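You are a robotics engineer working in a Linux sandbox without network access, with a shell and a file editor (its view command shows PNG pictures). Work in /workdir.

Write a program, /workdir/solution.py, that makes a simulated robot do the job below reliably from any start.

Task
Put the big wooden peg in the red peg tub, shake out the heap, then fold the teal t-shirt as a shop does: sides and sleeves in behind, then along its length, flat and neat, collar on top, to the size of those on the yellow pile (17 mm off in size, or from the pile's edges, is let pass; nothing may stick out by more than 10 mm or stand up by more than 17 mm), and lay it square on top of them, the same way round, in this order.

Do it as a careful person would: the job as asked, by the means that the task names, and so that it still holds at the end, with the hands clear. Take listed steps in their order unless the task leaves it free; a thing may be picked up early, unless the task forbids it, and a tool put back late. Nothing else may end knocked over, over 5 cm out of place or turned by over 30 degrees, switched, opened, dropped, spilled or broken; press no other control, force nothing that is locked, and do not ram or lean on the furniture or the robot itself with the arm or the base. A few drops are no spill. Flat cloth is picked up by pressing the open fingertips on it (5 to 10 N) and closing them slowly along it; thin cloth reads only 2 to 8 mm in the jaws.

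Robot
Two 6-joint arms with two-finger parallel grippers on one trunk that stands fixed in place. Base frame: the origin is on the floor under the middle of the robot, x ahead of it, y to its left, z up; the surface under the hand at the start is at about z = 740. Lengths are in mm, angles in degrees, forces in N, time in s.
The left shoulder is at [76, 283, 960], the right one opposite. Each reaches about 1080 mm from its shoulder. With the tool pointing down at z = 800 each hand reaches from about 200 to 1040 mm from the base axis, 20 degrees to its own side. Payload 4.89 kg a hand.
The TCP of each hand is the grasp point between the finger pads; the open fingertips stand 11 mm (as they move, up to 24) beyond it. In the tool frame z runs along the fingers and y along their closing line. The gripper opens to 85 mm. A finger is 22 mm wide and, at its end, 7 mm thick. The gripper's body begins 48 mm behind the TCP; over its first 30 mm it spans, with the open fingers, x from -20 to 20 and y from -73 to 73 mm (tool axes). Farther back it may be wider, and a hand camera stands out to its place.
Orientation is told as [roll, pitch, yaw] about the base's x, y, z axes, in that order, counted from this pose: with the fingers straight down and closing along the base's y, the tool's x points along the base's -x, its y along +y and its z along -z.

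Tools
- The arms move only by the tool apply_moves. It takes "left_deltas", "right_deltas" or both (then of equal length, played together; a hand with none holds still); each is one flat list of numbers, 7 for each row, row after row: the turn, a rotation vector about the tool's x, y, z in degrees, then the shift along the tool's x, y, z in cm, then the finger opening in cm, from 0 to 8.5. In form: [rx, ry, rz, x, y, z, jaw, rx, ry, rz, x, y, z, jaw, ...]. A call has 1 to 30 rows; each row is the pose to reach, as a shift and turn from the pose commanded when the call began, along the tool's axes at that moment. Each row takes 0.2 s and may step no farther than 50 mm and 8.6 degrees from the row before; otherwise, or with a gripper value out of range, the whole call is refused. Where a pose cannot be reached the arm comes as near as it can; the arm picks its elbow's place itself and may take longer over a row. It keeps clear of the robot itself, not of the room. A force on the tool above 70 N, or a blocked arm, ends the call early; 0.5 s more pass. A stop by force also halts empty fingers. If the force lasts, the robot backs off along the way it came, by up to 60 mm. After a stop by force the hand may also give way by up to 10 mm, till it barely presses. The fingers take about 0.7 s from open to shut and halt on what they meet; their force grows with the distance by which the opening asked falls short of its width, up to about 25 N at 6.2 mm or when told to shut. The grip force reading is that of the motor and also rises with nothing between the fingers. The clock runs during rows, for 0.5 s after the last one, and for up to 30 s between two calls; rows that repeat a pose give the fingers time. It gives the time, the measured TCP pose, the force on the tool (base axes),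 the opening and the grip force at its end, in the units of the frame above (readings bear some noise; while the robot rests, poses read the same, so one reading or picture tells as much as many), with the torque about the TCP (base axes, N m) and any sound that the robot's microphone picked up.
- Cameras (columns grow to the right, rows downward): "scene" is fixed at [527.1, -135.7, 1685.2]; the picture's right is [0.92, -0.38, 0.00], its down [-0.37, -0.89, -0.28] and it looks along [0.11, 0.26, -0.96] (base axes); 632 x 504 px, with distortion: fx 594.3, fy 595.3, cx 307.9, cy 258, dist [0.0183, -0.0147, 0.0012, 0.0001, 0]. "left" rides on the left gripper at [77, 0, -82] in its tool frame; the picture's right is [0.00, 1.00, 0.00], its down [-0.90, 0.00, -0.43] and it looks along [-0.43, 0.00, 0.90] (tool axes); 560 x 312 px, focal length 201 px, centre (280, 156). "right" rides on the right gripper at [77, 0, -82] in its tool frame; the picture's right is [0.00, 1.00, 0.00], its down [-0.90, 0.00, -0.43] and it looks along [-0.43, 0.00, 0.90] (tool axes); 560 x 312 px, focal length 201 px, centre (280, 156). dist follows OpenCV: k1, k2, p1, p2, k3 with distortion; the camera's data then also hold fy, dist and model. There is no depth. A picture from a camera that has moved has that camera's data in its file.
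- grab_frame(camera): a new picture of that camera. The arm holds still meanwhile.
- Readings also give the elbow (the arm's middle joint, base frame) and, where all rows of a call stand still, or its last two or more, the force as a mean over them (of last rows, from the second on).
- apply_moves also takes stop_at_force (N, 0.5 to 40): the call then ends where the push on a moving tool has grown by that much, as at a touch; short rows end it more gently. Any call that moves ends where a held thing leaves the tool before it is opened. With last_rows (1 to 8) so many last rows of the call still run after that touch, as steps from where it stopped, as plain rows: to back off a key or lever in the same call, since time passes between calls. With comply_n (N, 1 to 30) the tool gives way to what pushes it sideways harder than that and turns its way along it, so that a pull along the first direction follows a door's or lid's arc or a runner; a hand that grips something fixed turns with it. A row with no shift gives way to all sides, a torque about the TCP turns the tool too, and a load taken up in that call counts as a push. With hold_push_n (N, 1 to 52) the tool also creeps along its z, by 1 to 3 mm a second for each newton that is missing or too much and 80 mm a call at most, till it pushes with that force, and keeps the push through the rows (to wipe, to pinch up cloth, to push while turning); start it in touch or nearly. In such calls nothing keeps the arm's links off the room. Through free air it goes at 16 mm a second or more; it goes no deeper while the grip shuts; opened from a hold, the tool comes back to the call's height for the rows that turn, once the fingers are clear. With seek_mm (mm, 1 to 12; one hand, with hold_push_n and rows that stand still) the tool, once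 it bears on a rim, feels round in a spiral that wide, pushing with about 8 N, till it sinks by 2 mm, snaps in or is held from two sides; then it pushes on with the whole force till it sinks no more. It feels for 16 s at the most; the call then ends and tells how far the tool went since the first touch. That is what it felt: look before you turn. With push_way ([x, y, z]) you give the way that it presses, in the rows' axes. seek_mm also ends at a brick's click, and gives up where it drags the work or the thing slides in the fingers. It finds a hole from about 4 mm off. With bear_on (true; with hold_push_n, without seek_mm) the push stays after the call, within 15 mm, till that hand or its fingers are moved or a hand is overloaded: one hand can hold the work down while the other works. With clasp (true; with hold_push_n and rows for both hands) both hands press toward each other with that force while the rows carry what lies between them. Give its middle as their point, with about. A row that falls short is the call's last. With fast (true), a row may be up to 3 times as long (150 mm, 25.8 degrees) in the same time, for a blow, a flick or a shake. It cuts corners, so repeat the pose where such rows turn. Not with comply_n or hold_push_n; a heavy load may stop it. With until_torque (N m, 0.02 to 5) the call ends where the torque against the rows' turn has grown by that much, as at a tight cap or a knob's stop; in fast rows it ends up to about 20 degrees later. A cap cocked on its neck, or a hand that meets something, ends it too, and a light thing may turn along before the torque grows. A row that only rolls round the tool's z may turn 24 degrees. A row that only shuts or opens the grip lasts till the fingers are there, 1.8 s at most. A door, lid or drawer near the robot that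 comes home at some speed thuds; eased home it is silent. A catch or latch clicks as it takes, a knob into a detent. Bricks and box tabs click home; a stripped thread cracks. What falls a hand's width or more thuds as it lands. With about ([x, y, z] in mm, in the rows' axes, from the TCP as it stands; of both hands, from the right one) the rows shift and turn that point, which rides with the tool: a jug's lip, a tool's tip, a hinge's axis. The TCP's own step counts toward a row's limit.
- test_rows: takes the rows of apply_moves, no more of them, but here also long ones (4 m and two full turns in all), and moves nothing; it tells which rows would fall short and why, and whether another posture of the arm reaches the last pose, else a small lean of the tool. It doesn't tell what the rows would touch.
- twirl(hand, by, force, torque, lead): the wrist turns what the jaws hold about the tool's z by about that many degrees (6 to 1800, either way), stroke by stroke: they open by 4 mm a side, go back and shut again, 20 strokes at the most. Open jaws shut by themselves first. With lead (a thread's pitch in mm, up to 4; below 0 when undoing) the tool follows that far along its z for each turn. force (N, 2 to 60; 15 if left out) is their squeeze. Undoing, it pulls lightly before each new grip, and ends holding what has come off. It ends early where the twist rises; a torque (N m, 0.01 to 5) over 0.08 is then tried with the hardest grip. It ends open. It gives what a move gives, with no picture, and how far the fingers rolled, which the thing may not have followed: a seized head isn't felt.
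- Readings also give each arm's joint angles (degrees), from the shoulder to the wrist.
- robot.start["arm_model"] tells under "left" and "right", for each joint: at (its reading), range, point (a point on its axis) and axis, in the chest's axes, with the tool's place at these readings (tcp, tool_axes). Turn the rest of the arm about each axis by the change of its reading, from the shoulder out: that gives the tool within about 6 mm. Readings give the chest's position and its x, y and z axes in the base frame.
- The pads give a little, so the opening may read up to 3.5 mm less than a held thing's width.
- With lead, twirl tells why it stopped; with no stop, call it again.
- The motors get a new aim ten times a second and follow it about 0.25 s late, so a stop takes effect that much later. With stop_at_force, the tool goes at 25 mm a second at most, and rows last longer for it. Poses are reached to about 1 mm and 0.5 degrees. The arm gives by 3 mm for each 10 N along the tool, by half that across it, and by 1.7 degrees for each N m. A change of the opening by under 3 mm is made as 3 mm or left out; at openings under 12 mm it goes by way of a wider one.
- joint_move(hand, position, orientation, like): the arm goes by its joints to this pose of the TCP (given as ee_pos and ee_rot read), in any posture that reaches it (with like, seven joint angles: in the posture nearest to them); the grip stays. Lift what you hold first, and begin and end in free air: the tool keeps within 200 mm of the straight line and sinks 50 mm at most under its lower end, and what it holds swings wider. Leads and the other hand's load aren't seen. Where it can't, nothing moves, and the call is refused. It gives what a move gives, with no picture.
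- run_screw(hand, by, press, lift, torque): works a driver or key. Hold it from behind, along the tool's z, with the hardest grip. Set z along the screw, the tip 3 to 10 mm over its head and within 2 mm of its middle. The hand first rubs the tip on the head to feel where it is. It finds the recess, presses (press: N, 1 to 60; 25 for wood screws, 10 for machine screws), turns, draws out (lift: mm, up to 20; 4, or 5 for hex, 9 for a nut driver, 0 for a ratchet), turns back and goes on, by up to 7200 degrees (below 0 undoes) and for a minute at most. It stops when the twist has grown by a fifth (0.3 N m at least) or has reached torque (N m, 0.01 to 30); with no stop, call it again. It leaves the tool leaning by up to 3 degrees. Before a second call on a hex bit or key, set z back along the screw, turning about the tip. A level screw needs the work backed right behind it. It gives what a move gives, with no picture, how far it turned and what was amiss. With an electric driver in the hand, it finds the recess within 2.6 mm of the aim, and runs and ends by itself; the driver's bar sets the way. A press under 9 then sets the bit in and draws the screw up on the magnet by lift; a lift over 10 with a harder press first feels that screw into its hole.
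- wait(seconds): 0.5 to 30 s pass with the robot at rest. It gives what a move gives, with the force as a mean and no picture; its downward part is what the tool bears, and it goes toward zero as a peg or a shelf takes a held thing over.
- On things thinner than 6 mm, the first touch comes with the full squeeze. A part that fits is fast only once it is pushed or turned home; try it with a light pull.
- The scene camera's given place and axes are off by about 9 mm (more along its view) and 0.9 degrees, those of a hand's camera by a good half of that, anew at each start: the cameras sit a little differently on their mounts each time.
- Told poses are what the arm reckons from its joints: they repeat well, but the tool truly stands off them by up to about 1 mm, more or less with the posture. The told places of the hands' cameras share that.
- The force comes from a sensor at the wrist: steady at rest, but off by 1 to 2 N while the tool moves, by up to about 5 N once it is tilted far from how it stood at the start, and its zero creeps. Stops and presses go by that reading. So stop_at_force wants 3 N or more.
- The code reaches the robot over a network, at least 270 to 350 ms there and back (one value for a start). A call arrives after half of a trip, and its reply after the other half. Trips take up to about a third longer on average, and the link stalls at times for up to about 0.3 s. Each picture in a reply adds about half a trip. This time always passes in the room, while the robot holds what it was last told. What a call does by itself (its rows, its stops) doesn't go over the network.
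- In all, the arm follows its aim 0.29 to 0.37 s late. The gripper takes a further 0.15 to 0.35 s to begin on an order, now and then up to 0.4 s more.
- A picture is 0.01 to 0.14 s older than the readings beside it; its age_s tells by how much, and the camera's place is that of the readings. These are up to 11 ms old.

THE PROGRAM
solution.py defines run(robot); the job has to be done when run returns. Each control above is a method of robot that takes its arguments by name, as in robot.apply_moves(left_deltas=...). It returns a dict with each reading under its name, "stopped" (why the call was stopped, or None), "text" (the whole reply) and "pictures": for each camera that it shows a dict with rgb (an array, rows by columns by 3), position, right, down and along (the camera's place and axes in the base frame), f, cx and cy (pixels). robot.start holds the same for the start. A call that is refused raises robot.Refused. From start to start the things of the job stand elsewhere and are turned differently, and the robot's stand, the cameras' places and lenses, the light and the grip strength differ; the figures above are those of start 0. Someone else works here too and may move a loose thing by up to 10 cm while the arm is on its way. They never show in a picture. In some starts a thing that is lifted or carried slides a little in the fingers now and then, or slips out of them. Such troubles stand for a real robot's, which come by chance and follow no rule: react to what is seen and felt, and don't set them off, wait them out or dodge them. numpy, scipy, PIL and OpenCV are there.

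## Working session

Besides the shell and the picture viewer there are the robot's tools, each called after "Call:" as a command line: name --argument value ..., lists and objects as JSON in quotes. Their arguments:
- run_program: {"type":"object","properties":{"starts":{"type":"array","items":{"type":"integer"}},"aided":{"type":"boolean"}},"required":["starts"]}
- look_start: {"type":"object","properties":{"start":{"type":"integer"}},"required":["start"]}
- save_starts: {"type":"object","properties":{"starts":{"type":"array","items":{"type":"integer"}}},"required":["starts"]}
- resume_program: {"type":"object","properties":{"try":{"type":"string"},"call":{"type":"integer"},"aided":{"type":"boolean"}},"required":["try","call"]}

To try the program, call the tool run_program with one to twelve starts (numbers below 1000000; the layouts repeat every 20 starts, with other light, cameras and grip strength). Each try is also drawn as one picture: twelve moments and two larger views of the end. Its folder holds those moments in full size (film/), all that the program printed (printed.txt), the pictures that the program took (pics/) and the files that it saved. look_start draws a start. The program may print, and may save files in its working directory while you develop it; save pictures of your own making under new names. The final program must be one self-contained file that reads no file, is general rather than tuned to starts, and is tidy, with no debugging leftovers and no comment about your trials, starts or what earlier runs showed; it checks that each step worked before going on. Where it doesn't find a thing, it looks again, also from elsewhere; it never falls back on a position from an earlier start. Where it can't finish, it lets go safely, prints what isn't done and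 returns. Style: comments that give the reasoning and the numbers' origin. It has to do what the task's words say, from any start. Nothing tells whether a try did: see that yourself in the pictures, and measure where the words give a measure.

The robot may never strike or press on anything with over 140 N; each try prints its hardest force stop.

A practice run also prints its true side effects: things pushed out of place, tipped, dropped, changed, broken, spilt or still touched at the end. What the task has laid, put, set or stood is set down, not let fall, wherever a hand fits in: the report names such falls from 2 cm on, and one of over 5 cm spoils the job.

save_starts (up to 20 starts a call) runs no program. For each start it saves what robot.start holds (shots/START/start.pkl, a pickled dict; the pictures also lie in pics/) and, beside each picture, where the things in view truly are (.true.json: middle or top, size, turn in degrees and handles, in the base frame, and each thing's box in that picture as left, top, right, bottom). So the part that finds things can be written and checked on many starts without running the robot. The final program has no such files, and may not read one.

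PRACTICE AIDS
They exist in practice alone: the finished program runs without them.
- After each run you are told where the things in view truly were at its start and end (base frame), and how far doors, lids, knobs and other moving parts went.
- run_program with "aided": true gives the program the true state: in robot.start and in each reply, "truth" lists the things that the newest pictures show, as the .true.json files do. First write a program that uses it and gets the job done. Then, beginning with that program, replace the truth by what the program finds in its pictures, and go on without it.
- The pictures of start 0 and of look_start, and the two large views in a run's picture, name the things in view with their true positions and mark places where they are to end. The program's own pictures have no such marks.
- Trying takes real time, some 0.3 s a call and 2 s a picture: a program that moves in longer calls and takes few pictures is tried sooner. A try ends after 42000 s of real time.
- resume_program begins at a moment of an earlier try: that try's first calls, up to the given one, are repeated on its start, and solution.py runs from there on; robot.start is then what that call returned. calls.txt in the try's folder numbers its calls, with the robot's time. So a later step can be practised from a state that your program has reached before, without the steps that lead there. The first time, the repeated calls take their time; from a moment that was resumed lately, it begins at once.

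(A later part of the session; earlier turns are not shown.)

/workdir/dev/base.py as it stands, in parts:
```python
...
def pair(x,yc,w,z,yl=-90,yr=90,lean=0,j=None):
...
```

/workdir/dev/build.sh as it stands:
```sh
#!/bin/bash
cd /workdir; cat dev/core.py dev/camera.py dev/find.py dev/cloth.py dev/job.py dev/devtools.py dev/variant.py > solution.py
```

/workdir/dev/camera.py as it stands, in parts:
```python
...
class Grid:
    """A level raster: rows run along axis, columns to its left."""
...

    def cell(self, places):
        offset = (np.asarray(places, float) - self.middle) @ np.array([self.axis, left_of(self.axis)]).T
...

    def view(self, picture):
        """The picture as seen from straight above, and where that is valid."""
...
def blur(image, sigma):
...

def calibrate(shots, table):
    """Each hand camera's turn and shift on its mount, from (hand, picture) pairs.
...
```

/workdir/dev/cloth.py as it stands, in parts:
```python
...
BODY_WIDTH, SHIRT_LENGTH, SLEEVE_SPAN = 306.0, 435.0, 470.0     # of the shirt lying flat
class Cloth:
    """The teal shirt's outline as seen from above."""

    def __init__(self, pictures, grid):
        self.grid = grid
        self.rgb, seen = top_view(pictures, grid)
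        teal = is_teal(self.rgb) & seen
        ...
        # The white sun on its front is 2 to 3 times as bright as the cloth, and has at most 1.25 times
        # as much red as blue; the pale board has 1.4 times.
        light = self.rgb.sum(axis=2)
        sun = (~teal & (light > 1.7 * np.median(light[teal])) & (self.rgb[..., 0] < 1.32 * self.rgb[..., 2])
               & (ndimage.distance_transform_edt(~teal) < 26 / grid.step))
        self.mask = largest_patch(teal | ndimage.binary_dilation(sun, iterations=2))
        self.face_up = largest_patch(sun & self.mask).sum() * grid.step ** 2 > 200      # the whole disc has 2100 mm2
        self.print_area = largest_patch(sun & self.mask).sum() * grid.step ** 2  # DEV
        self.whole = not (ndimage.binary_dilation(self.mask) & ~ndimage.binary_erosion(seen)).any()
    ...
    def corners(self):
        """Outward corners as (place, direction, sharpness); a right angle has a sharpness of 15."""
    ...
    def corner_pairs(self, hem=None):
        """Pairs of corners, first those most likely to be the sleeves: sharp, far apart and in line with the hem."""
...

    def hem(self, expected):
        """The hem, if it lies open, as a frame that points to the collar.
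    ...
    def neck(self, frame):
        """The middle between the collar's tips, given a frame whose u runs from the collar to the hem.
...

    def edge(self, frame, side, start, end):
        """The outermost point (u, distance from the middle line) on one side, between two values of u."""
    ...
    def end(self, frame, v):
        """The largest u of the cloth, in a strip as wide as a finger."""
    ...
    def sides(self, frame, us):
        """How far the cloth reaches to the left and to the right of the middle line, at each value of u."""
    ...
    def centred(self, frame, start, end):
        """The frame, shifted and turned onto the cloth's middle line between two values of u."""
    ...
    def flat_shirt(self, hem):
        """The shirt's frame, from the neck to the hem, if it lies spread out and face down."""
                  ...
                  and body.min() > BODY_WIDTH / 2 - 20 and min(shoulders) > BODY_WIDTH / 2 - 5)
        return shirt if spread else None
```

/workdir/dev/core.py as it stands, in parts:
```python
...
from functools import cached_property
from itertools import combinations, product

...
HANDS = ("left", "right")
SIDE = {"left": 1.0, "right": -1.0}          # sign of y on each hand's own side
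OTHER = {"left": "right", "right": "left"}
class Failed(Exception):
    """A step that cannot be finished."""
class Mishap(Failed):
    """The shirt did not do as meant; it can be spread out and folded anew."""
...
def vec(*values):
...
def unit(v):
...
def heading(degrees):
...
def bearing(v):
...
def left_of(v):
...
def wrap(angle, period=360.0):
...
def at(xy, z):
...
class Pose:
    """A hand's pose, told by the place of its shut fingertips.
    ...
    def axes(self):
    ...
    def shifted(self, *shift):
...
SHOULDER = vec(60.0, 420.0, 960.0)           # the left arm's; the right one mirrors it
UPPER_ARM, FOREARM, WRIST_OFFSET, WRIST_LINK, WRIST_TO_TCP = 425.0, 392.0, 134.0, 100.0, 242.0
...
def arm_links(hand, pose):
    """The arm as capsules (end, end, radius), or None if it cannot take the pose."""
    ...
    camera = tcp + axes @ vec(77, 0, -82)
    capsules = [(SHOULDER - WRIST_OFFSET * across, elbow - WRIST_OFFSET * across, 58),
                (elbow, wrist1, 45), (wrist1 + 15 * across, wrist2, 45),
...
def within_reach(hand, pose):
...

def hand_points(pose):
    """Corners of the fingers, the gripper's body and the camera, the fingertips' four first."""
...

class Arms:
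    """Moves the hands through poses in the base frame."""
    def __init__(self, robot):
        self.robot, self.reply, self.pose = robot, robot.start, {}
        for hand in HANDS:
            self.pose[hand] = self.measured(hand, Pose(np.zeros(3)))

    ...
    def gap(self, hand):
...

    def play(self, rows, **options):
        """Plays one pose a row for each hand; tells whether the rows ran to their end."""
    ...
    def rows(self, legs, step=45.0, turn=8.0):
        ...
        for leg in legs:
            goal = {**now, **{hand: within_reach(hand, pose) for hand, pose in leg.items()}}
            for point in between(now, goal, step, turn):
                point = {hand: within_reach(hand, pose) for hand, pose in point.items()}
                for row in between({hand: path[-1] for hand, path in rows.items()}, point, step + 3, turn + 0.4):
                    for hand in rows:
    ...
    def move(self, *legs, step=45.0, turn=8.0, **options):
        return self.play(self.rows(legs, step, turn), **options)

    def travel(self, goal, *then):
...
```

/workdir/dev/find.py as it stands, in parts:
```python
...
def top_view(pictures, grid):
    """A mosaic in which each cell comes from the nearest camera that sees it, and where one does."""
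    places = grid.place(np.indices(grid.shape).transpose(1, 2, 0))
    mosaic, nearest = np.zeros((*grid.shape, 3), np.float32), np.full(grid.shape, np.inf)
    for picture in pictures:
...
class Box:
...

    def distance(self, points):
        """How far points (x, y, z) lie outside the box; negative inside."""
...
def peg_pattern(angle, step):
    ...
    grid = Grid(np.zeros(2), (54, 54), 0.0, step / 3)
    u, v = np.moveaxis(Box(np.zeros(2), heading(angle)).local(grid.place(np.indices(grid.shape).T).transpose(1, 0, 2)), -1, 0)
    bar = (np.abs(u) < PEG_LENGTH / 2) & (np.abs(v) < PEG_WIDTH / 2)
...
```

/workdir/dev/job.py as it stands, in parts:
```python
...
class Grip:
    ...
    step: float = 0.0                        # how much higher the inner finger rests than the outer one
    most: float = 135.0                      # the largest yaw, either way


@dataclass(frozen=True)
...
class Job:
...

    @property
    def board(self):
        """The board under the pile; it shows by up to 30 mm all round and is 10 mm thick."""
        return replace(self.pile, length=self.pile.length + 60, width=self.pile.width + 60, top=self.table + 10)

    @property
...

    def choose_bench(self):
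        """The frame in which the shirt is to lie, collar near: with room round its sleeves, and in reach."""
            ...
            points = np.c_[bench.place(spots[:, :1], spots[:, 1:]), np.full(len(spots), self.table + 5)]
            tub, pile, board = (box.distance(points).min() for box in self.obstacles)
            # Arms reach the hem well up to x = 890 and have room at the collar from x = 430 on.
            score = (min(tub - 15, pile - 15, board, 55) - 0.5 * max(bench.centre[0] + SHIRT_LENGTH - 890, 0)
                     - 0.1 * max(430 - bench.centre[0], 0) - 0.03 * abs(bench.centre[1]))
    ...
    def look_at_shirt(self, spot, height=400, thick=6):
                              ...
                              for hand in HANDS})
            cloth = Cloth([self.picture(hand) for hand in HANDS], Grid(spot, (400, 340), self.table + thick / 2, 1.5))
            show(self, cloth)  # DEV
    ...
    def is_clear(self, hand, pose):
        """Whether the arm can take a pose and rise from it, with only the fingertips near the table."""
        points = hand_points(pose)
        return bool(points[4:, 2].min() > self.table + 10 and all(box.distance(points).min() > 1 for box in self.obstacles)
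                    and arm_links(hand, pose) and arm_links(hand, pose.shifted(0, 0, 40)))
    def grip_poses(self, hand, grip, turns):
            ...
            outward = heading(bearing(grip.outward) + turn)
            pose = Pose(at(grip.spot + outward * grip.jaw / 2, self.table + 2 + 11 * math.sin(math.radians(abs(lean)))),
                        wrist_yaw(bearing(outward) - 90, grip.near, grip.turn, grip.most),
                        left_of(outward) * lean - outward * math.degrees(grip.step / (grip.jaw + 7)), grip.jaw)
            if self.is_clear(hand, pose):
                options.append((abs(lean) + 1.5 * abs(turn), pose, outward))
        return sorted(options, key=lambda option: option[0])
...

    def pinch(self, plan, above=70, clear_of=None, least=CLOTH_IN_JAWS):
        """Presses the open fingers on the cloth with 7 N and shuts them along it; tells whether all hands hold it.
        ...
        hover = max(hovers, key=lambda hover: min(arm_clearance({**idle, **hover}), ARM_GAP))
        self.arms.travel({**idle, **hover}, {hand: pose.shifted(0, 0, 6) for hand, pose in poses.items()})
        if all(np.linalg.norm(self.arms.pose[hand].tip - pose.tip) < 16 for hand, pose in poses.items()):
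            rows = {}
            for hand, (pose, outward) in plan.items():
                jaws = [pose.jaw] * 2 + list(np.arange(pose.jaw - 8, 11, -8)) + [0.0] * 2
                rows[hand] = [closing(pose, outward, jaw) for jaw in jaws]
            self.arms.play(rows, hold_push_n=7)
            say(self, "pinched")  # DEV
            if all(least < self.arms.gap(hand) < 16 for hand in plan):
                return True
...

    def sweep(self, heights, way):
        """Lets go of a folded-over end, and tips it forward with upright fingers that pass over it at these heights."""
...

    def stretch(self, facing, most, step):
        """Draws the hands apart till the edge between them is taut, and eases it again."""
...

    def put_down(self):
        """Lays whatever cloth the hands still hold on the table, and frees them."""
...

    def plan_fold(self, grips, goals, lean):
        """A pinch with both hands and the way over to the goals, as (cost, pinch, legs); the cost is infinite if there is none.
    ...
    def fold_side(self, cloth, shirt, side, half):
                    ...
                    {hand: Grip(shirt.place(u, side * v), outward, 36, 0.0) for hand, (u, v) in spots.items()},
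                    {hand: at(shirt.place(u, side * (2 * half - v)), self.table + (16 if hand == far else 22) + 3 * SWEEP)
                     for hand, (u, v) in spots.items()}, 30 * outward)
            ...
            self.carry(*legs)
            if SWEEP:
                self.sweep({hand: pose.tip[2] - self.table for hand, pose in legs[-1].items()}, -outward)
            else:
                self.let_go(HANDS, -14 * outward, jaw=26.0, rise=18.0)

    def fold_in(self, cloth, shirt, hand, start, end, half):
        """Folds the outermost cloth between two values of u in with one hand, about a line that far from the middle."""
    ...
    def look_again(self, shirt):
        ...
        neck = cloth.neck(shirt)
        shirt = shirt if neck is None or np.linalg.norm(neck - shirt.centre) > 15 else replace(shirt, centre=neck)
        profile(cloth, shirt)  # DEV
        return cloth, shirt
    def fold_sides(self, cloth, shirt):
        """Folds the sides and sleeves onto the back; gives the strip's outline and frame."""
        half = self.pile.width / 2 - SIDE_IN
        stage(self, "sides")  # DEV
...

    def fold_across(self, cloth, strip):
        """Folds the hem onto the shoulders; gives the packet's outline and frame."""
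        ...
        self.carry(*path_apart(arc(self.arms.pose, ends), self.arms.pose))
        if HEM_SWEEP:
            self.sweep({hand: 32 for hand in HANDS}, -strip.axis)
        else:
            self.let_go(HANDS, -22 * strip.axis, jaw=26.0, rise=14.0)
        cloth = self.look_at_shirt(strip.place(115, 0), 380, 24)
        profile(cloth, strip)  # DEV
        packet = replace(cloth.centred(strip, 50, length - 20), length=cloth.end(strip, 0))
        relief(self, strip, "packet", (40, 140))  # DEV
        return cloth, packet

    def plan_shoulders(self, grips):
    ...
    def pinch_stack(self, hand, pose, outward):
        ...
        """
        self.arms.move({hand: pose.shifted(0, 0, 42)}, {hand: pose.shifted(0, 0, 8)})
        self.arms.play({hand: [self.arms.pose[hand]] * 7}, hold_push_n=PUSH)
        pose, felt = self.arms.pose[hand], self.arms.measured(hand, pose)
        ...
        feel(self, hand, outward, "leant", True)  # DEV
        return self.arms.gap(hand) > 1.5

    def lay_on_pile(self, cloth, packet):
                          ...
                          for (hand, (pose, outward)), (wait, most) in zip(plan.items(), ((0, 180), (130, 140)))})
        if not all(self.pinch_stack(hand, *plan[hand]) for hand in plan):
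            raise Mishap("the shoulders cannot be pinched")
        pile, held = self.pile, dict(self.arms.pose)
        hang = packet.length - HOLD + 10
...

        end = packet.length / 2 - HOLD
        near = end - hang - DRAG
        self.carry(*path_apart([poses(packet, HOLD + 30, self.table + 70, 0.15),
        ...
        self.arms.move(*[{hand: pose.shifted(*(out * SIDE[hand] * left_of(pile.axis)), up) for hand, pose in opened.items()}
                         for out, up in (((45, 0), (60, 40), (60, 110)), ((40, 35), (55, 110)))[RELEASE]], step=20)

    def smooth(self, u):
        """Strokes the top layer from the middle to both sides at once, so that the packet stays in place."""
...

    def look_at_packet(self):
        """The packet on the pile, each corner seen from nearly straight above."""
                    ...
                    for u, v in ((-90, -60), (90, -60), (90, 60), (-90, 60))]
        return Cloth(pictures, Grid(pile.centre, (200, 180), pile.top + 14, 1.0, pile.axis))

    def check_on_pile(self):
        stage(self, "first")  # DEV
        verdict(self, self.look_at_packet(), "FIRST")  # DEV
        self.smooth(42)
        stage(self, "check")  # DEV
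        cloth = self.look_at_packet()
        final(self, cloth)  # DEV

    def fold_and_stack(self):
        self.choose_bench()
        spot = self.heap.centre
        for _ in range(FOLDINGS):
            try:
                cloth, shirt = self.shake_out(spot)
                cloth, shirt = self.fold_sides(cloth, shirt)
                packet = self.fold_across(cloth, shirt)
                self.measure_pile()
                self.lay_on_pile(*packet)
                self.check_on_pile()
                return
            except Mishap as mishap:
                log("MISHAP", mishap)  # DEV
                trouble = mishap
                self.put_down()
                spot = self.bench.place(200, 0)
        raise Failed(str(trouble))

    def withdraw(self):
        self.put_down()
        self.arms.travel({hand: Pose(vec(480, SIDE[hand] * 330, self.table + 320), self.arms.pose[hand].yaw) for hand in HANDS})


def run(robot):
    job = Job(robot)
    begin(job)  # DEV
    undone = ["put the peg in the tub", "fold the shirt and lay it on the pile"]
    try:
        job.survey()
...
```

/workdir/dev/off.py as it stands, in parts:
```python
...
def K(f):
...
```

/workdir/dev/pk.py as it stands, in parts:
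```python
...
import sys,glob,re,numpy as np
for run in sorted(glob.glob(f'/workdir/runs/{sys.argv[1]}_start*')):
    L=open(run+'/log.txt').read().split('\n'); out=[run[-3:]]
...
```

```bash
cd /workdir && grep -A8 "held thing" runs/019_start244/log.txt | cut -c1-170; grep -A6 "held thing" runs/019_start251/log.txt | cut -c1-170; cat > /tmp/a.py <<'E'
exec(open('/workdir/dev/off.py').read())
cases=[(([883,201,808],-121,[4,0]),([393,179,827],92,[-4,12])),(([886,175,833],-120,[4,-4]),([395,172,837],92,[-2,11])),(([883,177,808],-90,[4,0]),([393,170,816],62,[-4,11]))]
for c in cases:
    P={h:Pose(vec(*x[0]),x[1],vec(*x[2]),0) for h,x in zip(HANDS,c)}
    L,R=(arm_links(h,P[h]) for h in HANDS)
    out=[]
    for i,(a,b,r) in enumerate(L):
        for j,(c2,d,s) in enumerate(R):
            t=np.linspace(0,1,40)[:,None]; D=np.linalg.norm((a+t*(b-a))[:,None]-(c2+t*(d-c2))[None],axis=2).min()-r-s; out.append((round(D),i,j))
    print(sorted(out)[:4])
E
python3 /tmp/a.py; ls runs/015_start160 | head -20; cat runs/015_start160/printed.txt | tail -5
```

```text
  not arrived: stopped in row 5 (left hand): the held thing left the tool; the commanded pose is now the measured one ["left joints allow a turn about the tool's z of: [2
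  not arrived: stopped in row 5 (right hand): the held thing left the tool; the commanded pose is now the measured one ["left joints allow a turn about the tool's z of: [
[(56, 0, 4), (60, 0, 3), (114, 0, 2), (155, 0, 5)]
[(50, 0, 4), (55, 0, 3), (112, 0, 2), (151, 0, 6)]
[(53, 0, 4), (59, 0, 3), (112, 0, 2), (153, 0, 5)]
01_survey_left.json
01_survey_left.png
02_survey_right.json
02_survey_right.png
03_survey_left.json
03_survey_left.png
04_survey_right.json
04_survey_right.png
05_survey_left.json
05_survey_left.png
06_survey_right.json
06_survey_right.png
07_survey_left.json
07_survey_left.png
08_survey_right.json
08_survey_right.png
09_survey_right.json
09_survey_right.png
10_survey_left.json
10_survey_left.png
[88,87,82] [126,157,134] [78,85,91,94,101,100,79] [111,118,118,114,106,102,66] 850.0
```

```bash
cd /workdir && cp dev/job.py dev/job_020.txt && cat > dev/vd.py <<'E'
# vd.py PRE tag: verdict numbers from the saved on-pile pictures
import sys; sys.path.insert(0,'/workdir/dev')
exec(open('/workdir/dev/off.py').read())
import re
def relief(pictures, grid, heights):
    scores=[]
    for z in heights:
        views=[]
        for picture in pictures:
            rgb,valid=replace(grid,z=z).view(picture); light=np.log(rgb.sum(axis=2)+20)
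            views.append((np.tanh((blur(light,0.7/grid.step)-blur(light,4/grid.step))/0.03),valid))
        w=7/grid.step; total=0; count=1e-6
        for (a,va),(b,vb) in combinations(views,2):
            total=total+(va&vb)*blur(a*b,w)/np.sqrt(blur(a*a,w)*blur(b*b,w)+1e-9); count=count+(va&vb)
        scores.append(total/count)
    scores=np.array(scores); return np.asarray(heights)[scores.argmax(0)],scores.max(0)
for run in sorted(glob.glob(f'/workdir/runs/{sys.argv[1]}_start*')):
    fs=sorted(glob.glob(f'{run}/[0-9]*_{sys.argv[2]}_*.png'),key=lambda f:int(f.split('/')[-1].split('_')[0]))[-4:]
    if len(fs)<4: continue
    pics=[K(f) for f in fs]; pos=np.array([p.position[:2] for p in pics]); pile=Box(pos.mean(0),unit(pos[1]-pos[0]+pos[2]-pos[3]),219,184,791)
    c=Cloth(pics,Grid(pile.centre,(200,180),805,1.0,pile.axis))
    if not c.area: continue
    t=time.time(); g=Grid(pile.centre,(120,105),800,1.5,pile.axis); h,q=relief(pics,g,np.arange(791,865,2.0)); h=ndimage.median_filter(h,7)-791
    inside=ndimage.map_coordinates(ndimage.distance_transform_edt(c.mask),np.moveaxis(c.grid.cell(g.place(np.indices(g.shape).transpose(1,2,0))),-1,0),order=0)
    tt=(json.load(open(fs[-1][:-3]+'json')).get('tee') or {}).get('top_z',0)-791
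    out=[]
    for e in (10,16):
        ok=(inside>e)&(q>0.5); out.append((np.percentile(h[ok],[50,99,100]).round().astype(int).tolist(),round(ok.sum()/(inside>e).sum(),2)))
    L=c.sides(pile,range(-90,71,10)); back=replace(pile,axis=-pile.axis); N=np.array([c.end(back,v) for v in range(-70,71,10)]); F=[max(c.end(pile,s*v) for v in (35,55,75)) for s in (1,-1)]
    print(run[-3:],'true',round(tt),*out,'| far',np.round(F),'near %d+%d'%(np.median(N),N.max()-np.median(N)),'l %d+%d r %d+%d'%(np.median(L[0]),L[0].max()-np.median(L[0]),np.median(L[1]),L[1].max()-np.median(L[1])),'rect',np.round([Box.around(c.points).length,Box.around(c.points).width]),'neck',c.neck(back) is not None,'sun',round(c.print_area))
E
python3 dev/vd.py 020 first; python3 dev/vd.py 019 first; python3 dev/vd.py 018 check; for r in runs/020_*; do grep -h "^bench\|^profile" $r/log.txt | head -2 | cut -c1-42 | tr '\n' ' '; echo; done
```

```text
261 true 38 ([30, 38, 60], np.float64(0.93)) ([30, 38, 38], np.float64(0.97)) | far [101.  93.] near 123+1 l 95+5 r 96+2 rect [226. 200.] neck True sun 1569
262 true 45 ([30, 42, 56], np.float64(0.85)) ([30, 42, 42], np.float64(0.9)) | far [102. 103.] near 101+2 l 95+8 r 89+2 rect [210. 190.] neck True sun 1703
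264 true 37 ([28, 34, 70], np.float64(0.9)) ([28, 34, 38], np.float64(0.93)) | far [113. 107.] near 115+1 l 85+4 r 99+1 rect [229. 189.] neck True sun 1744
265 true 38 ([30, 34, 34], np.float64(0.76)) ([30, 34, 34], np.float64(0.82)) | far [105. 105.] near 101+1 l 102+1 r 84+1 rect [209. 190.] neck True sun 1952
266 true 60 ([40, 60, 66], np.float64(0.78)) ([40, 60, 60], np.float64(0.8)) | far [89. 73.] near 112+3 l 102+1 r 87+4 rect [202. 196.] neck False sun 2123
267 true 43 ([30, 42, 52], np.float64(0.92)) ([30, 42, 42], np.float64(0.95)) | far [112. 101.] near 114+2 l 102+2 r 96+11 rect [228. 214.] neck True sun 1721
269 true 41 ([30, 40, 58], np.float64(0.89)) ([30, 40, 42], np.float64(0.93)) | far [109. 109.] near 99+1 l 89+3 r 107+2 rect [210. 203.] neck True sun 1871
270 true 40 ([30, 38, 66], np.float64(0.73)) ([30, 38, 38], np.float64(0.78)) | far [101. 104.] near 105+0 l 96+1 r 86+1 rect [211. 185.] neck True sun 1926
271 true 40 ([28, 38, 38], np.float64(0.92)) ([28, 38, 38], np.float64(0.95)) | far [109. 116.] near 107+0 l 108+0 r 79+3 rect [223. 192.] neck True sun 1859
274 true 40 ([32, 40, 40], np.float64(0.71)) ([32, 40, 40], np.float64(0.75)) | far [105. 109.] near 101+2 l 99+1 r 89+1 rect [213. 191.] neck True sun 1747
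276 true 38 ([28, 38, 38], np.float64(0.92)) ([26, 38, 38], np.float64(0.96)) | far [113. 117.] near 103+2 l 98+2 r 89+3 rect [220. 190.] neck True sun 1781
241 true 40 ([30, 38, 40], np.float64(0.87)) ([30, 38, 40], np.float64(0.93)) | far [108.  98.] near 103+3 l 87+4 r 105+0 rect [218. 195.] neck True sun 1777
242 true 42 ([30, 38, 40], np.float64(0.91)) ([32, 38, 40], np.float64(0.95)) | far [96. 93.] near 107+2 l 96+7 r 89+1 rect [206. 193.] neck True sun 1833
243 true 41 ([30, 48, 50], np.float64(0.85)) ([30, 40, 50], np.float64(0.87)) | far [109. 104.] near 118+3 l 100+2 r 98+5 rect [232. 203.] neck True sun 1616
245 true 40 ([30, 46, 62], np.float64(0.92)) ([30, 46, 52], np.float64(0.95)) | far [ 98. 102.] near 102+5 l 94+1 r 101+2 rect [203. 195.] neck False sun 1685
247 true 42 ([28, 36, 56], np.float64(0.94)) ([28, 36, 38], np.float64(0.96)) | far [112. 111.] near 110+2 l 93+6 r 96+2 rect [227. 191.] neck False sun 1613
249 true 51 ([32, 44, 62], np.float64(0.79)) ([32, 44, 46], np.float64(0.83)) | far [ 96. 106.] near 100+0 l 98+2 r 89+2 rect [210. 194.] neck True sun 1746
250 true 50 ([30, 44, 60], np.float64(0.67)) ([30, 44, 58], np.float64(0.71)) | far [102. 102.] near 101+2 l 95+0 r 87+0 rect [208. 184.] neck False sun 1839
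253 true 37 ([28, 36, 44], np.float64(0.88)) ([28, 36, 36], np.float64(0.91)) | far [106. 113.] near 116+1 l 87+2 r 101+2 rect [230. 191.] neck True sun 1894
254 true 50 ([32, 40, 64], np.float64(0.88)) ([32, 40, 64], np.float64(0.93)) | far [102. 111.] near 95+2 l 88+1 r 99+1 rect [205. 191.] neck True sun 1651
256 true 34 ([28, 32, 32], np.float64(0.92)) ([28, 32, 32], np.float64(0.96)) | far [114. 108.] near 113+3 l 92+0 r 90+2 rect [232. 184.] neck True sun 1716
220 true 46 ([30, 42, 66], np.float64(0.94)) ([32, 42, 46], np.float64(0.97)) | far [102. 111.] near 99+1 l 96+5 r 90+1 rect [211. 190.] neck True sun 1584
221 true 48 ([26, 48, 56], np.float64(0.73)) ([24, 48, 48], np.float64(0.76)) | far [86. 90.] near 171+9 l 85+14 r 109+6 rect [270. 199.] neck True sun 0
224 true 56 ([40, 56, 56], np.float64(0.8)) ([40, 56, 56], np.float64(0.84)) | far [109.  98.] near 97+2 l 101+3 r 85+1 rect [209. 192.] neck True sun 1634
226 true 52 ([32, 44, 58], np.float64(0.83)) ([34, 44, 48], np.float64(0.83)) | far [109. 102.] near 99+1 l 90+2 r 86+0 rect [209. 179.] neck True sun 1761
228 true 53 ([26, 44, 60], np.float64(0.82)) ([26, 44, 50], np.float64(0.85)) | far [ 99. 111.] near 108+3 l 90+1 r 97+4 rect [213. 193.] neck False sun 1585
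230 true 47 ([30, 42, 44], np.float64(0.84)) ([30, 42, 44], np.float64(0.88)) | far [101.  97.] near 104+1 l 96+2 r 81+0 rect [208. 180.] neck True sun 1839
231 true 46 ([32, 44, 46], np.float64(0.88)) ([32, 44, 46], np.float64(0.89)) | far [105. 105.] near 104+0 l 91+2 r 93+0 rect [211. 188.] neck True sun 1716
232 true 43 ([30, 42, 50], np.float64(0.86)) ([30, 42, 42], np.float64(0.89)) | far [102. 109.] near 99+0 l 93+2 r 98+0 rect [209. 196.] neck True sun 1699
235 true 48 ([32, 44, 50], np.float64(0.94)) ([32, 44, 46], np.float64(0.95)) | far [110. 102.] near 106+1 l 92+2 r 88+4 rect [218. 186.] neck True sun 1603
237 true 49 ([32, 44, 48], np.float64(0.75)) ([32, 44, 48], np.float64(0.78)) | far [100. 104.] near 102+3 l 85+1 r 96+7 rect [207. 184.] neck True sun 1583
238 true 43 ([30, 40, 54], np.float64(0.88)) ([30, 40, 42], np.float64(0.91)) | far [109.  99.] near 107+0 l 98+1 r 86+1 rect [216. 188.] neck False sun 1773
239 true 55 ([30, 46, 54], np.float64(0.83)) ([30, 46, 50], np.float64(0.87)) | far [131. 106.] near 102+5 l 95+14 r 86+1 rect [255. 198.] neck True sun 1541
bench Box(centre=array([495.,  70.]), axis profile [494.5  61.2] 1.3 ends [428, 430,  
bench Box(centre=array([399.,  65.]), axis profile [437.2  91.5] -1.5 ends [427, 426, 
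bench Box(centre=array([546.,  75.]), axis profile [545.2  75.8] -1.9 ends [430, 433, 
bench Box(centre=array([546., 140.]), axis profile [574.9 114.7] 2.3 ends [431, 431,  
bench Box(centre=array([348.,  55.]), axis profile [331.8  59.1] -0.3 ends [436, 438, 
bench Box(centre=array([498.,   5.]), axis profile [501.4  -0.4] -1.2 ends [432, 433, 
bench Box(centre=array([447., 120.]), axis profile [451.  117.9] 1.8 ends [429, 430,  
bench Box(centre=array([447., 145.]), axis profile [444.5 125.7] 3.2 ends [429, 431,  
bench Box(centre=array([448.,  90.]), axis profile [449.6  85.6] 2.3 ends [430, 429,  
bench Box(centre=array([396., -40.]), axis 
bench Box(centre=array([447., 100.]), axis profile [437.8  85.2] 2.0 ends [430, 431,  
bench Box(centre=array([447., 120.]), axis profile [446.7 120. ] 1.8 ends [432, 433,  
```

```bash
cd /workdir && python3 - <<'E'
import re
def sub(path, old, new, count=1):
    s=open(path).read(); assert s.count(old)>=1, (path, old[:60]); assert count!=1 or s.count(old)==1, ('multi',old[:60]); open(path,'w').write(s.replace(old,new))
c='dev/core.py'
sub(c,"elbow - WRIST_OFFSET * across, 58),","elbow - WRIST_OFFSET * across, 69),")
s=open(c).read(); i=s.index("def hand_points(pose):"); j=s.index("class Arms:")
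s=s[:i]+'''def hand_points(pose, start=0):
    """Points at most 18 mm apart on the fingers, the gripper's body and the camera, from start mm behind the tips on."""
    finger = pose.jaw / 2
    sections = ((4, 11, finger + 7), (20, 11, finger + 10), (38, 13, finger + 16), (55, 15, finger + 30), (72, 20, 70), (90, 20, 70))
    points = [(x * a, y * b / 4, -back) for back, x, y in sections if back > start for a in (-1, 0, 1) for b in range(-4, 5)]
    points += product((61, 79, 97), (-22, -7, 7, 22), (-90, -105, -120))
    return pose.tip + np.array(points) @ pose.axes.T


'''+s[j:]
open(c,'w').write(s)
sub(c,'''        self.robot, self.reply, self.pose = robot, robot.start, {}
''','''        self.robot, self.reply, self.pose = robot, robot.start, {}
        self.obstacles = []                  # boxes that the hands pass over
''')
sub(c,'''    def play(self, rows, **options):''','''    def is_free(self, pose):
        near = [box for box in self.obstacles if pose.tip[2] < box.top + 60]
        return not near or all(box.distance(hand_points(pose)).min() > 0 for box in near)

    def feasible(self, poses):
        """The poses, each leaning as far as its reach needs and raised till it is free of the obstacles."""
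        result = {}
        for hand, pose in poses.items():
            while not self.is_free(within_reach(hand, pose)):
                pose = pose.shifted(0, 0, 3)
            if pose is not poses[hand] and pose.tip[2] > poses[hand].tip[2] + 4: DEV.setdefault("raised", []).append((hand[0], np.round(poses[hand].tip).tolist(), round(pose.tip[2] - poses[hand].tip[2])))  # DEV
            result[hand] = within_reach(hand, pose)
        return result

    def play(self, rows, **options):''')
sub(c,'''            goal = {**now, **{hand: within_reach(hand, pose) for hand, pose in leg.items()}}
            for point in between(now, goal, step, turn):
                point = {hand: within_reach(hand, pose) for hand, pose in point.items()}
''','''            goal = {**now, **self.feasible(leg)}
            for point in map(self.feasible, between(now, goal, step, turn)):
''')
sub(c,'''        return self.play(self.rows(legs, step, turn), **options)
''','''        DEV["raised"] = []  # DEV
        rows = self.rows(legs, step, turn)  # DEV
        if DEV["raised"]: log("RAISED", DEV["stage"], max(DEV["raised"], key=lambda r: r[2]))  # DEV
        return self.play(self.rows(legs, step, turn), **options)
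''')
sub(c,"from itertools import combinations, product","from itertools import combinations, permutations, product")

c='dev/camera.py'
sub(c,'''def calibrate(shots, table):''','''def relief(pictures, grid, heights):
    """For each cell, the height at which the pictures' grain agrees best, and that correlation."""
    scores, window = [], 7 / grid.step
    for z in heights:
        views = []
        for picture in pictures:
            rgb, valid = replace(grid, z=z).view(picture)
            light = np.log(rgb.sum(axis=2) + 20)
            views.append((np.tanh((blur(light, 0.7 / grid.step) - blur(light, 4 / grid.step)) / 0.03), valid))
        total, count = 0.0, 1e-6
        for (a, in_a), (b, in_b) in combinations(views, 2):
            total += (in_a & in_b) * blur(a * b, window) / np.sqrt(blur(a * a, window) * blur(b * b, window) + 1e-9)
            count += in_a & in_b
        scores.append(total / count)
    return ndimage.median_filter(heights[np.argmax(scores, axis=0)], 7), np.max(scores, axis=0)


def calibrate(shots, table):''')
sub(c,'''    def cell(self, places):''','''    @property
    def places(self):
        return self.place(np.indices(self.shape).transpose(1, 2, 0))

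    def cell(self, places):''')
c='dev/find.py'
sub(c,"    places = grid.place(np.indices(grid.shape).transpose(1, 2, 0))\n    mosaic","    places = grid.places\n    mosaic")
sub(c,"    places = grid.place(np.indices(grid.shape).transpose(1, 2, 0))\n    plain = seen & ~is_teal(rgb) & (np.abs(board.local(places))","    plain = seen & ~is_teal(rgb) & (np.abs(board.local(grid.places))")
sub(c,"grid.place(np.indices(grid.shape).T).transpose(1, 0, 2)","grid.places")
sub(c,'''    def distance(self, points):''','''    def grown(self, margin):
        return replace(self, length=self.length + 2 * margin, width=self.width + 2 * margin)

    def holds(self, places):
        """Whether places (x, y) lie within the box's outline."""
        return (np.abs(self.local(places)) <= (self.length / 2, self.width / 2)).all(axis=-1)

    def distance(self, points):''')
sub(c,"(np.abs(board.local(grid.places)) > (board.length / 2, board.width / 2)).any(axis=2)","~board.holds(grid.places)")

c='dev/cloth.py'
sub(c,'''    def __init__(self, pictures, grid):
        self.grid = grid
''','''    def __init__(self, pictures, grid, tabletop):
        self.pictures, self.grid = pictures, grid
''')
sub(c,'''        # as much red as blue; the pale board has 1.4 times.
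        light = self.rgb.sum(axis=2)
        sun = (~teal & (light > 1.7 * np.median(light[teal])) & (self.rgb[..., 0] < 1.32 * self.rgb[..., 2])
               & (ndimage.distance_transform_edt(~teal) < 26 / grid.step))
        self.mask = largest_patch(teal | ndimage.binary_dilation(sun, iterations=2))
        self.face_up = largest_patch(sun & self.mask).sum() * grid.step ** 2 > 200      # the whole disc has 2100 mm2
''','''        # as much red as blue; the pale board has 1.4 times. A bright floor can look the same.
        light = self.rgb.sum(axis=2)
        hull = cv2.fillConvexPoly(np.zeros(grid.shape, np.uint8), cv2.convexHull(np.argwhere(largest_patch(teal))[:, ::-1].astype(np.int32)), 1)
        sun = (~teal & (light > 1.7 * np.median(light[teal])) & (self.rgb[..., 0] < 1.32 * self.rgb[..., 2])
               & (hull > 0) & tabletop.grown(-8).holds(grid.places))
        self.mask = largest_patch(teal | ndimage.binary_dilation(sun, iterations=2) & (hull > 0))
        self.face_up = largest_patch(sun & self.mask).sum() * grid.step ** 2 > 300      # the whole disc has 1800 mm2
''')
sub(c,'''    def hem(self, expected):''','''    def end_pairs(self, way):
        """Pairs of corners, first those that bound the end of the cloth that lies that way."""
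        def merit(pair):
            return sum(place @ heading(bearing(way) + turn) + 2 * sharpness for (place, _, sharpness), turn in zip(pair, (50, -50)))

        return sorted((pair for pair in permutations(self.corners(), 2) if np.linalg.norm(pair[0][0] - pair[1][0]) > 95),
                      key=merit, reverse=True)

    def hem(self, expected):''')
sub(c,'''    def edge(self, frame, side, start, end):''','''    def from_collar(self, frame):
        """The frame, shifted along its axis so that u counts from the collar's tips, 52 mm to either side."""
        local = frame.local(self.points)
        tips = [local[np.abs(local[:, 1] - side * 50) < 25, 0].min(initial=40) for side in (1, -1)]
        return replace(frame, centre=frame.place(np.mean(tips), 0))

    def edge(self, frame, side, start, end):''')
sub(c,'''        return shirt if spread else None
''','''        return shirt if spread else None

    def standing_up(self, base):
        """How far the highest part stands above the usual height of the cloth. Heights blur within 16 mm of the outline."""
        grid = replace(self.grid, half=(120, 105), step=1.5)
        heights, score = relief(self.pictures, grid, base + np.arange(0, 75, 2.0))
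        inside = ndimage.distance_transform_edt(self.mask) * self.grid.step > 16
        sure = ndimage.map_coordinates(inside, np.moveaxis(self.grid.cell(grid.places), -1, 0), order=0) & (score > 0.5)
        return np.diff(np.percentile(heights[sure], (50, 99)))[0] if sure.any() else 0.0
''')
E
sed -n '/def grip_poses/,/def plan_pinch/p' dev/job.py | head -5; python3 - <<'E'
import json,glob
t=json.load(open(sorted(glob.glob('/workdir/shots/*/pics/*scene*.true.json'))[0])); print([ (x['name'],x.get('size'),x.get('centre')) for x in (t if isinstance(t,list) else t.get('things',t))][:12])
E
```

```text
    def grip_poses(self, hand, grip, turns):
        """Poses for a grip as (cost, pose, outward), cheapest first.

        Both fingertips must bear on the cloth, so the hand leans only square to its closing line.
        """
[('big wooden peg', [90.0, 18.0, 16.0], [618.0, 34.0, 748.0]), ('tub', [84.0, 134.0], None), ('teal t-shirt', None, [741.0, -142.0, 772.0]), ('red peg tub', [90.0, 140.0, 40.0], [664.0, 274.0, 760.0]), ('folded yellow t-shirt', [189.0, 229.0, 21.0], [703.0, -410.0, 781.0]), ('folded yellow t-shirt', [189.0, 229.0, 21.0], [699.0, -417.0, 760.0]), ('airing board', [230.0, 270.0, 10.0], [703.0, -415.0, 745.0])]
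```

```bash
cd /workdir && python3 - <<'E'
def sub(old, new, path='dev/job.py'):
    s=open(path).read(); assert s.count(old)==1, (s.count(old), old[:70]); open(path,'w').write(s.replace(old,new))
def cut(a,b,new,path='dev/job.py'):
    s=open(path).read(); i=s.index(a); j=s.index(b,i); open(path,'w').write(s[:i]+new+s[j:])
sub('''    most: float = 135.0                      # the largest yaw, either way
''','''    most: float = 135.0                      # the largest yaw, either way
    level: float = 0.0                       # of what the cloth lies on, over the table
''')
cut('''    @property
    def board(self):''','''    def choose_bench(self):''','''    @property
    def tabletop(self):
        """Of the table's edges, only the near one comes into play."""
        return Box(self.edge.place(500, 0), self.edge.axis, 1000, 2000, self.table)

    @property
    def board(self):
        """The board under the pile; it shows by up to 30 mm all round and is 10 mm thick."""
        return replace(self.pile.grown(30), top=self.table + 10)

    def note_obstacles(self):
        """From now on the hands keep out of these boxes; the margins cover the gaps between the hands' points."""
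        self.arms.obstacles = [replace(self.tub.grown(7), top=self.tub.top + 3), self.pile.grown(7), self.board, self.tabletop]

''')
sub("tub, pile, board = (box.distance(points).min() for box in self.obstacles)","tub, pile, board = (box.distance(points).min() for box in (self.tub, self.pile, self.board))")
sub("min(tub - 15, pile - 15, board, 55)","min(tub - 15, pile - 21, board, 55)")
sub("Grid(spot, (400, 340), self.table + thick / 2, 1.5))","Grid(spot, (400, 340), self.table + thick / 2, 1.5), self.tabletop)")
cut('''        points = hand_points(pose)
        return bool(points[4:''','''    def grip_poses(''','''        return bool(hand_points(pose, 10)[:, 2].min() > self.table + 10 and self.arms.is_free(pose)
                    and arm_links(hand, pose) and arm_links(hand, pose.shifted(0, 0, 40)))

''')
sub('''        Both fingertips must bear on the cloth, so the hand leans only square to its closing line.
''','''        Both fingertips must bear on the cloth, so the hand leans only square to its closing line.
        A finger beyond the table's edge would hook under it.
''')
sub("self.table + 2 + 11 * math.sin(math.radians(abs(lean)))),","self.table + grip.level + 2 + 11 * math.sin(math.radians(abs(lean)))),")
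sub("            if self.is_clear(hand, pose):\n                options","            if self.tabletop.grown(-14).holds(grip.spot + outward * grip.jaw) and self.is_clear(hand, pose):\n                options")
sub('''        self.arms.travel({**idle, **hover}, {hand: pose.shifted(0, 0, 6) for hand, pose in poses.items()})
        if all(np.linalg.norm(self.arms.pose[hand].tip - pose.tip) < 16 for hand, pose in poses.items()):
''','''        self.arms.travel({**idle, **hover})
        if self.come_down(poses):
''')
sub('''    def pinch(self, plan, above=70,''','''    def come_down(self, poses):
        """Lowers the hands to just over these poses, gently in case that something is in the way; tells whether they got there."""
        self.arms.move({hand: pose.shifted(0, 0, 7) for hand, pose in poses.items()}, step=10, stop_at_force=10)
        return all(np.linalg.norm(self.arms.pose[hand].tip - pose.tip) < 17 for hand, pose in poses.items())

    def pinch(self, plan, above=70,''')
cut("    def sweep(self, heights, way):","    def stretch(self","")
cut("    def put_down(self):","    def plan_fold(self",'''    def put_down(self, hanging=False):
        """Lays whatever cloth the hands still hold on the table, and frees them.

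        Cloth that hangs, also over the table's edge, is first drawn wholly onto the table.
        """
        holding = [hand for hand in HANDS if self.arms.pose[hand].jaw == 0 and self.arms.gap(hand) > CLOTH_IN_JAWS]
        height = max((self.arms.pose[hand].tip[2] for hand in holding), default=0)
        if holding and (hanging or height > self.table + 110):
            for u, z in ((80, max(height, self.table + 200)), (400, self.table + 20)):
                spot = self.bench.place(u, 0)
                if len(holding) == 2:
                    self.arms.move(Span.of(self.arms.pose).poses(spot, z, 0.0))
                else:
                    hand, = holding
                    self.arms.travel({hand: Pose(at(spot, z), self.arms.pose[hand].yaw, jaw=0.0),
                                      OTHER[hand]: self.aside(OTHER[hand], spot)})
        low = [hand for hand in HANDS if self.arms.pose[hand].tip[2] < self.table + 140]
        if low:
            self.let_go(low, vec(0, 0))

    # ------------------------------------------------------------ shaking out

    def corner_grip(self, hand, corner, turn):
        """On the pile, both fingers keep well inside its edges, so that they pinch nothing but the teal shirt."""
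        place, outward, _ = corner
        grip = Grip(place - 21 * outward, outward, 34, -SIDE[hand] * 45, turn)
        if not self.pile.grown(10).holds(grip.spot):
            return grip
        return replace(grip, spot=self.pile.place(*np.clip(self.pile.local(place), (-62, -54), (62, 54))),
                       level=self.pile.top - self.table + 3)

    def plan_corners(self, pairs, facing, skip):
        """A pinch at the first pair of corners that the hands can get at and turn to facing, or at a later one."""
        plans = []
        for pair in pairs[:20]:
            left, right = sorted(pair, key=lambda corner: -corner[0] @ heading(70))
            turn = wrap(facing + 90 - bearing(left[0] - right[0]))
            plan = self.plan_pinch({hand: self.corner_grip(hand, corner, turn) for hand, corner in zip(HANDS, (left, right))},
                                   turns=(0, 20, -20, 45, -45))
            plans += [plan] if plan else []
            if len(plans) > skip:
                break
        return plans[-1] if plans else None

    def plan_hem(self, hem, face_up):
        """A pinch at both ends of the hem, if the wrists can turn the shirt's face away from the robot from there."""
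        facing = bearing(hem.axis if face_up else -hem.axis)
        across = left_of(heading(facing))
        grips = {hand: Grip(hem.centre + across * SIDE[hand] * (hem.width / 2 - 15) + 20 * hem.axis, -hem.axis, 32,
                            facing - SIDE[hand] * 90, -facing) for hand in HANDS}
        return self.plan_pinch(grips) if abs(facing) < 125 else None

    def spread_crosswise(self):
        """Shakes the shirt by what the hands hold, the sleeves if all went well, and lays it out from right to left.

        That bares the hem. Lying crosswise, it then needs just a quarter turn, whichever face is up.
        """
        span = Span.of(self.arms.pose, -45.0)
        # The hem, 330 mm under the sleeves, is to land wholly on the table and within 1000 mm of the left shoulder.
        x = max(self.edge.centre[0] + 170, 640)
        landing = vec(x, max(self.bench.centre[1] - 160, SHOULDER[1] - math.sqrt(1000 ** 2 - (x + SLEEVE_SPAN / 2 - SHOULDER[0]) ** 2)))
        aloft = vec(630, landing[1])
        self.carry({hand: pose.shifted(0, 0, 130) for hand, pose in self.arms.pose.items()},
                   *[span.poses(span.middle + share * (aloft - span.middle), self.table + 180 + 200 * share,
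                                span.facing + share * (-90 - span.facing)) for share in (0.33, 0.67, 1.0)])
        span = self.stretch(-90.0, SLEEVE_SPAN + 30, 5.0)
        self.shake(span, aloft, 370, 480)
        self.carry(*[span.poses(landing + vec(0, y), self.table + height)
                     for y, height in ((0, 360), (0, 310), (90, 213), (190, 117), (240, 68), (290, 20))])
        self.let_go(HANDS, vec(0, 0), jaw=50.0)

    def spread_lengthwise(self, inward, trailing_end, brush=False):
        """Shakes the shirt by one end and draws it up over the table's edge, which smooths it.

        Inward is the way from the hands to the rest of it. The other end is left that far from the table's edge.
        With brush, it is first drawn down over that edge, which frees sleeves that lie on its back.
        """
        span = Span.of(self.arms.pose)
        span = replace(span, half=min(span.half, BODY_WIDTH / 2))
        square, middle = bearing(self.bench.axis), self.edge.local(self.bench.centre)[1]
        place = lambda u: self.edge.place(u, middle)
        lifted = span.middle + 76 * inward
        try:
            self.carry(span.poses(lifted, self.table + 190),
                       *[span.poses(lifted + share * (place(200 if brush else 20) - lifted), self.table + 380 + 85 * share,
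                                    span.facing + share * (square - span.facing)) for share in np.linspace(0, 1, 5)])
            span = self.stretch(square, BODY_WIDTH + 10, 2.5)
            if brush:
                self.carry(*[span.poses(place(u), self.table + height, square)
                             for u, height in ((200, 400), (90, 250), (-50, 190), (-50, 300), (10, 460))])
            self.shake(span, place(10), 460, 550)
            end = trailing_end + 402                 # the shirt's length less the pinch
            self.carry(*[span.poses(place(u), self.table + height, square)
                         for u, height in ((-60, 460), (-60, 140), (40, 60), (end - 60, 35), (end, 10))])
        except Mishap:
            self.put_down(hanging=True)
            raise
        self.let_go(HANDS, 35 * self.bench.axis, rise=0.0)

    def shake_out(self, spot, end):
        """Shakes the shirt till it lies flat and face down on the bench; gives its outline and frame.

        What hangs lowest lands last, so each shake bares true corners for the next, until the hem lies open.
        Shaken by its hem, it lies flat. End is the way to the end that is taken first; None for a heap.
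        """
        to_collar, by_hem, by_end, missed = vec(0, 0), 0, 0, 0
        for _ in range(ROUNDS):
            stage(self, "spread")  # DEV
            cloth = self.look_at_packet() if self.pile.holds(spot) else None
            cloth = cloth if cloth and cloth.area and cloth.whole else self.look_at_shirt(spot)
            hem = cloth.hem(to_collar)
            shirt = hem and by_hem and cloth.flat_shirt(hem)
            if shirt and shirt.axis @ self.bench.axis > 0.97 and np.linalg.norm(shirt.centre - self.bench.centre) < 70:
                return cloth, shirt
            log("hem", hem, "print", cloth.print_area, "counts", by_hem, by_end, missed, end)  # DEV
            hem_plan = self.plan_hem(hem, cloth.face_up) if hem and by_hem < 2 and missed < 2 else None
            # Two shakes of one kind that did not help are followed by one of another kind.
            crosswise = end is None or by_end == 2 or (hem is not None and not by_hem)
            plan = hem_plan or (self.plan_corners(cloth.corner_pairs(hem), -90, missed) if crosswise else
                                self.plan_corners(cloth.end_pairs(end), 0, missed))
            try:
                if not self.pinch(plan, above=70 if hem_plan else 110):
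                    spot, missed = cloth.middle, missed + 1
                    continue
                if hem_plan:
                    self.spread_lengthwise(hem.axis, self.edge.local(self.bench.centre)[0], brush=not cloth.face_up)
                    to_collar, end, by_hem, by_end = -self.bench.axis, -self.bench.axis, by_hem + 1, 0
                elif crosswise:
                    self.spread_crosswise()
                    to_collar, end, by_hem, by_end = vec(0, 1), vec(0, -1), 0, 0
                else:
                    # 65 mm from the table's edge there is room to pinch the other end.
                    self.spread_lengthwise(unit(cloth.middle - Span.of(self.arms.pose).middle), 65)
                    to_collar, end, by_hem, by_end = vec(0, 0), -self.bench.axis, 0, by_end + 1
            except Mishap as mishap:
                log("MISHAP", mishap)  # DEV
                self.put_down()
                to_collar, end, by_hem, by_end = vec(0, 0), -self.bench.axis, 0, 0
            spot, missed = self.bench.place(200, 0), 0
        raise Failed("the shirt does not come to lie flat")

    # ------------------------------------------------------------ folding

''')
sub("(16 if hand == far else 22) + 3 * SWEEP)","(16 if hand == far else 22))")
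cut("            if SWEEP:","    def fold_in(self","            self.let_go(HANDS, -14 * outward, jaw=26.0, rise=18.0)\n\n")
sub('''        shirt = shirt if neck is None or np.linalg.norm(neck - shirt.centre) > 15 else replace(shirt, centre=neck)
''','''        shirt = cloth.from_collar(shirt if neck is None or np.linalg.norm(neck - shirt.centre) > 15 else replace(shirt, centre=neck))
''')
cut('''        half = self.pile.width / 2 - SIDE_IN''','''    def fold_across(''','''        half = self.pile.width / 2 + 3               # the first fold comes out that much narrower
        stage(self, "sides")  # DEV
        for hand in ("right", "left"):
            self.fold_side(cloth, shirt, SIDE[hand], half)
            cloth, shirt = self.look_again(shirt)
            for start, end in ((45, 185), (LOWER - 10, LOWER + 10)) * 2:
                if cloth.edge(shirt, SIDE[hand], start, end)[1] > half + 35:
                    self.fold_in(cloth, shirt, hand, start, end, half)
                    cloth, shirt = self.look_again(shirt)
            # The second side makes up for what the first one is off.
            folded = cloth.sides(shirt, range(50, 211, 20))[HANDS.index(hand)].mean()
            half = self.pile.width / 2 + np.clip(self.pile.width / 2 - 2 - folded, -10, 10)
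        strip = cloth.centred(shirt, 50, 400)
        log("strip", round(strip.width), [round(cloth.edge(strip, side, 0, 500)[1]) for side in (1, -1)])  # DEV
        force_mishap(self, "strip")  # DEV
        if abs(strip.width - self.pile.width) > 17 or max(cloth.edge(strip, side, 0, 500)[1] for side in (1, -1)) > strip.width / 2 + 20:
            raise Mishap("the sides do not stay folded")
        return cloth, strip

''')
cut("        if HEM_SWEEP:","        cloth = self.look_at_shirt(strip.place(115","        self.let_go(HANDS, -22 * strip.axis, jaw=26.0, rise=14.0)\n")
sub('''        packet = replace(cloth.centred(strip, 50, length - 20), length=cloth.end(strip, 0))
        relief(self, strip, "packet", (40, 140))  # DEV
        return cloth, packet
''','''        packet = cloth.from_collar(cloth.centred(strip, 50, length - 20))
        packet = replace(packet, length=cloth.end(packet, 0))
        log("packet", np.round(strip.local(packet.centre)), round(packet.length), round(packet.width))  # DEV
        force_mishap(self, "packet")  # DEV
        if abs(packet.length - length - 8) > 22:
            raise Mishap("the hem does not stay folded")
        return cloth, packet
''')
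sub('''        self.arms.move({hand: pose.shifted(0, 0, 42)}, {hand: pose.shifted(0, 0, 8)})
''','''        self.arms.move({hand: pose.shifted(0, 0, 52)})
        if not self.come_down({hand: pose}):
            return False
''')
sub("return self.arms.gap(hand) > 1.5","return self.arms.gap(hand) > 4.5          # all eight layers read 5.3 mm or more")
sub('''        if not all(self.pinch_stack(hand, *plan[hand]) for hand in plan):
            raise Mishap("the shoulders cannot be pinched")
''','''        for hand, (pose, outward) in plan.items():
            if not self.pinch_stack(hand, pose, outward):
                self.let_go([hand], vec(0, 0), jaw=pose.jaw)
                if not self.pinch_stack(hand, pose.shifted(*(6 * outward), 0), outward):
                    raise Mishap("the shoulders cannot be pinched")
''')
sub("        end = packet.length / 2 - HOLD\n","        end = packet.length / 2 - HOLD + 2\n")
sub("for out, up in (((45, 0), (60, 40), (60, 110)), ((40, 35), (55, 110)))[RELEASE]], step=20)","for out, up in ((45, 0), (60, 40), (60, 110))], step=20)")
cut("    def smooth(self, u):","    def look_at_packet(self):","")
sub("pile.top + 14, 1.0, pile.axis))","pile.top + 14, 1.0, pile.axis), self.tabletop)")
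cut("    def check_on_pile(self):","    def withdraw(self):",'''    def check_on_pile(self):
        """Measures the packet against the task's limits."""
        stage(self, "first")  # DEV
        cloth, pile = self.look_at_packet(), self.pile
        verdict(self, cloth, "FIRST")  # DEV
        if not (cloth.area and cloth.whole and cloth.face_up):
            raise Mishap("the shirt does not lie face up on the pile")
        back = replace(pile, axis=-pile.axis)
        own = cloth.centred(pile, -90, 60)
        sides, fold = cloth.sides(own, range(-90, 71, 10)), [cloth.end(replace(own, axis=-own.axis), v) for v in range(-70, 71, 10)]
        ends = vec(-back.local(cloth.from_collar(back.place(-pile.length / 2, 0) and back).centre)[0], 0)
        force_mishap(self, "pile")  # DEV

    def fold_and_stack(self):
        self.choose_bench()
        self.note_obstacles()
        spot, end = self.heap.centre, None
        for _ in range(FOLDINGS):
            try:
                cloth, shirt = self.shake_out(spot, end)
                cloth, shirt = self.fold_sides(cloth, shirt)
                packet = self.fold_across(cloth, shirt)
                self.measure_pile()
                self.note_obstacles()
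                self.lay_on_pile(*packet)
                self.check_on_pile()
                return
            except (Mishap, self.robot.Refused) as mishap:
                log("MISHAP", mishap)  # DEV
                trouble = mishap
                self.put_down()
                # Taken by its collar end, a folded shirt falls open.
                spot = self.search("teal shirt", self.shirt_in).centre
                end = self.pile.axis if self.pile.holds(spot) else -self.bench.axis
        raise Failed(str(trouble))

''')
E
grep -n "RELEASE\|SIDE_IN\|FIRST\b\|SLACK" dev/job.py | cut -c1-140; grep -h "^profile" runs/019_*/log.txt runs/020_*/log.txt | python3 -c "
import sys,re,numpy as np
for l in sys.stdin:
    m=re.findall(r'\[[^\]]*\]',l); a,b=np.array(eval(m[2])),np.array(eval(m[3]))
    if len(a)>10 and a.max()<140: print(round((a+b).mean()),a.max()-round(a.mean()),b.max()-round(b.mean()),end=' | ')
"
```

```text
632:                goals[hand] = at(strip.place(2 * length - u + 20, v - SIDE[hand] * HEM_SLACK), self.table + 31)
760:        verdict(self, cloth, "FIRST")  # DEV
189 3 2 | 184 3 2 | 186 2 3 | 180 6 2 | 185 3 3 | 181 2 1 | 186 2 2 | 181 5 2 | 180 3 1 | 186 4 6 | 186 4 8 | 183 2 3 | 178 4 2 | 183 5 3 | 186 4 8 | 178 3 7 | 178 7 4 | 185 2 6 | 189 1 4 | 180 5 2 | 186 4 3 | 186 1 5 | 181 4 2 | 
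```

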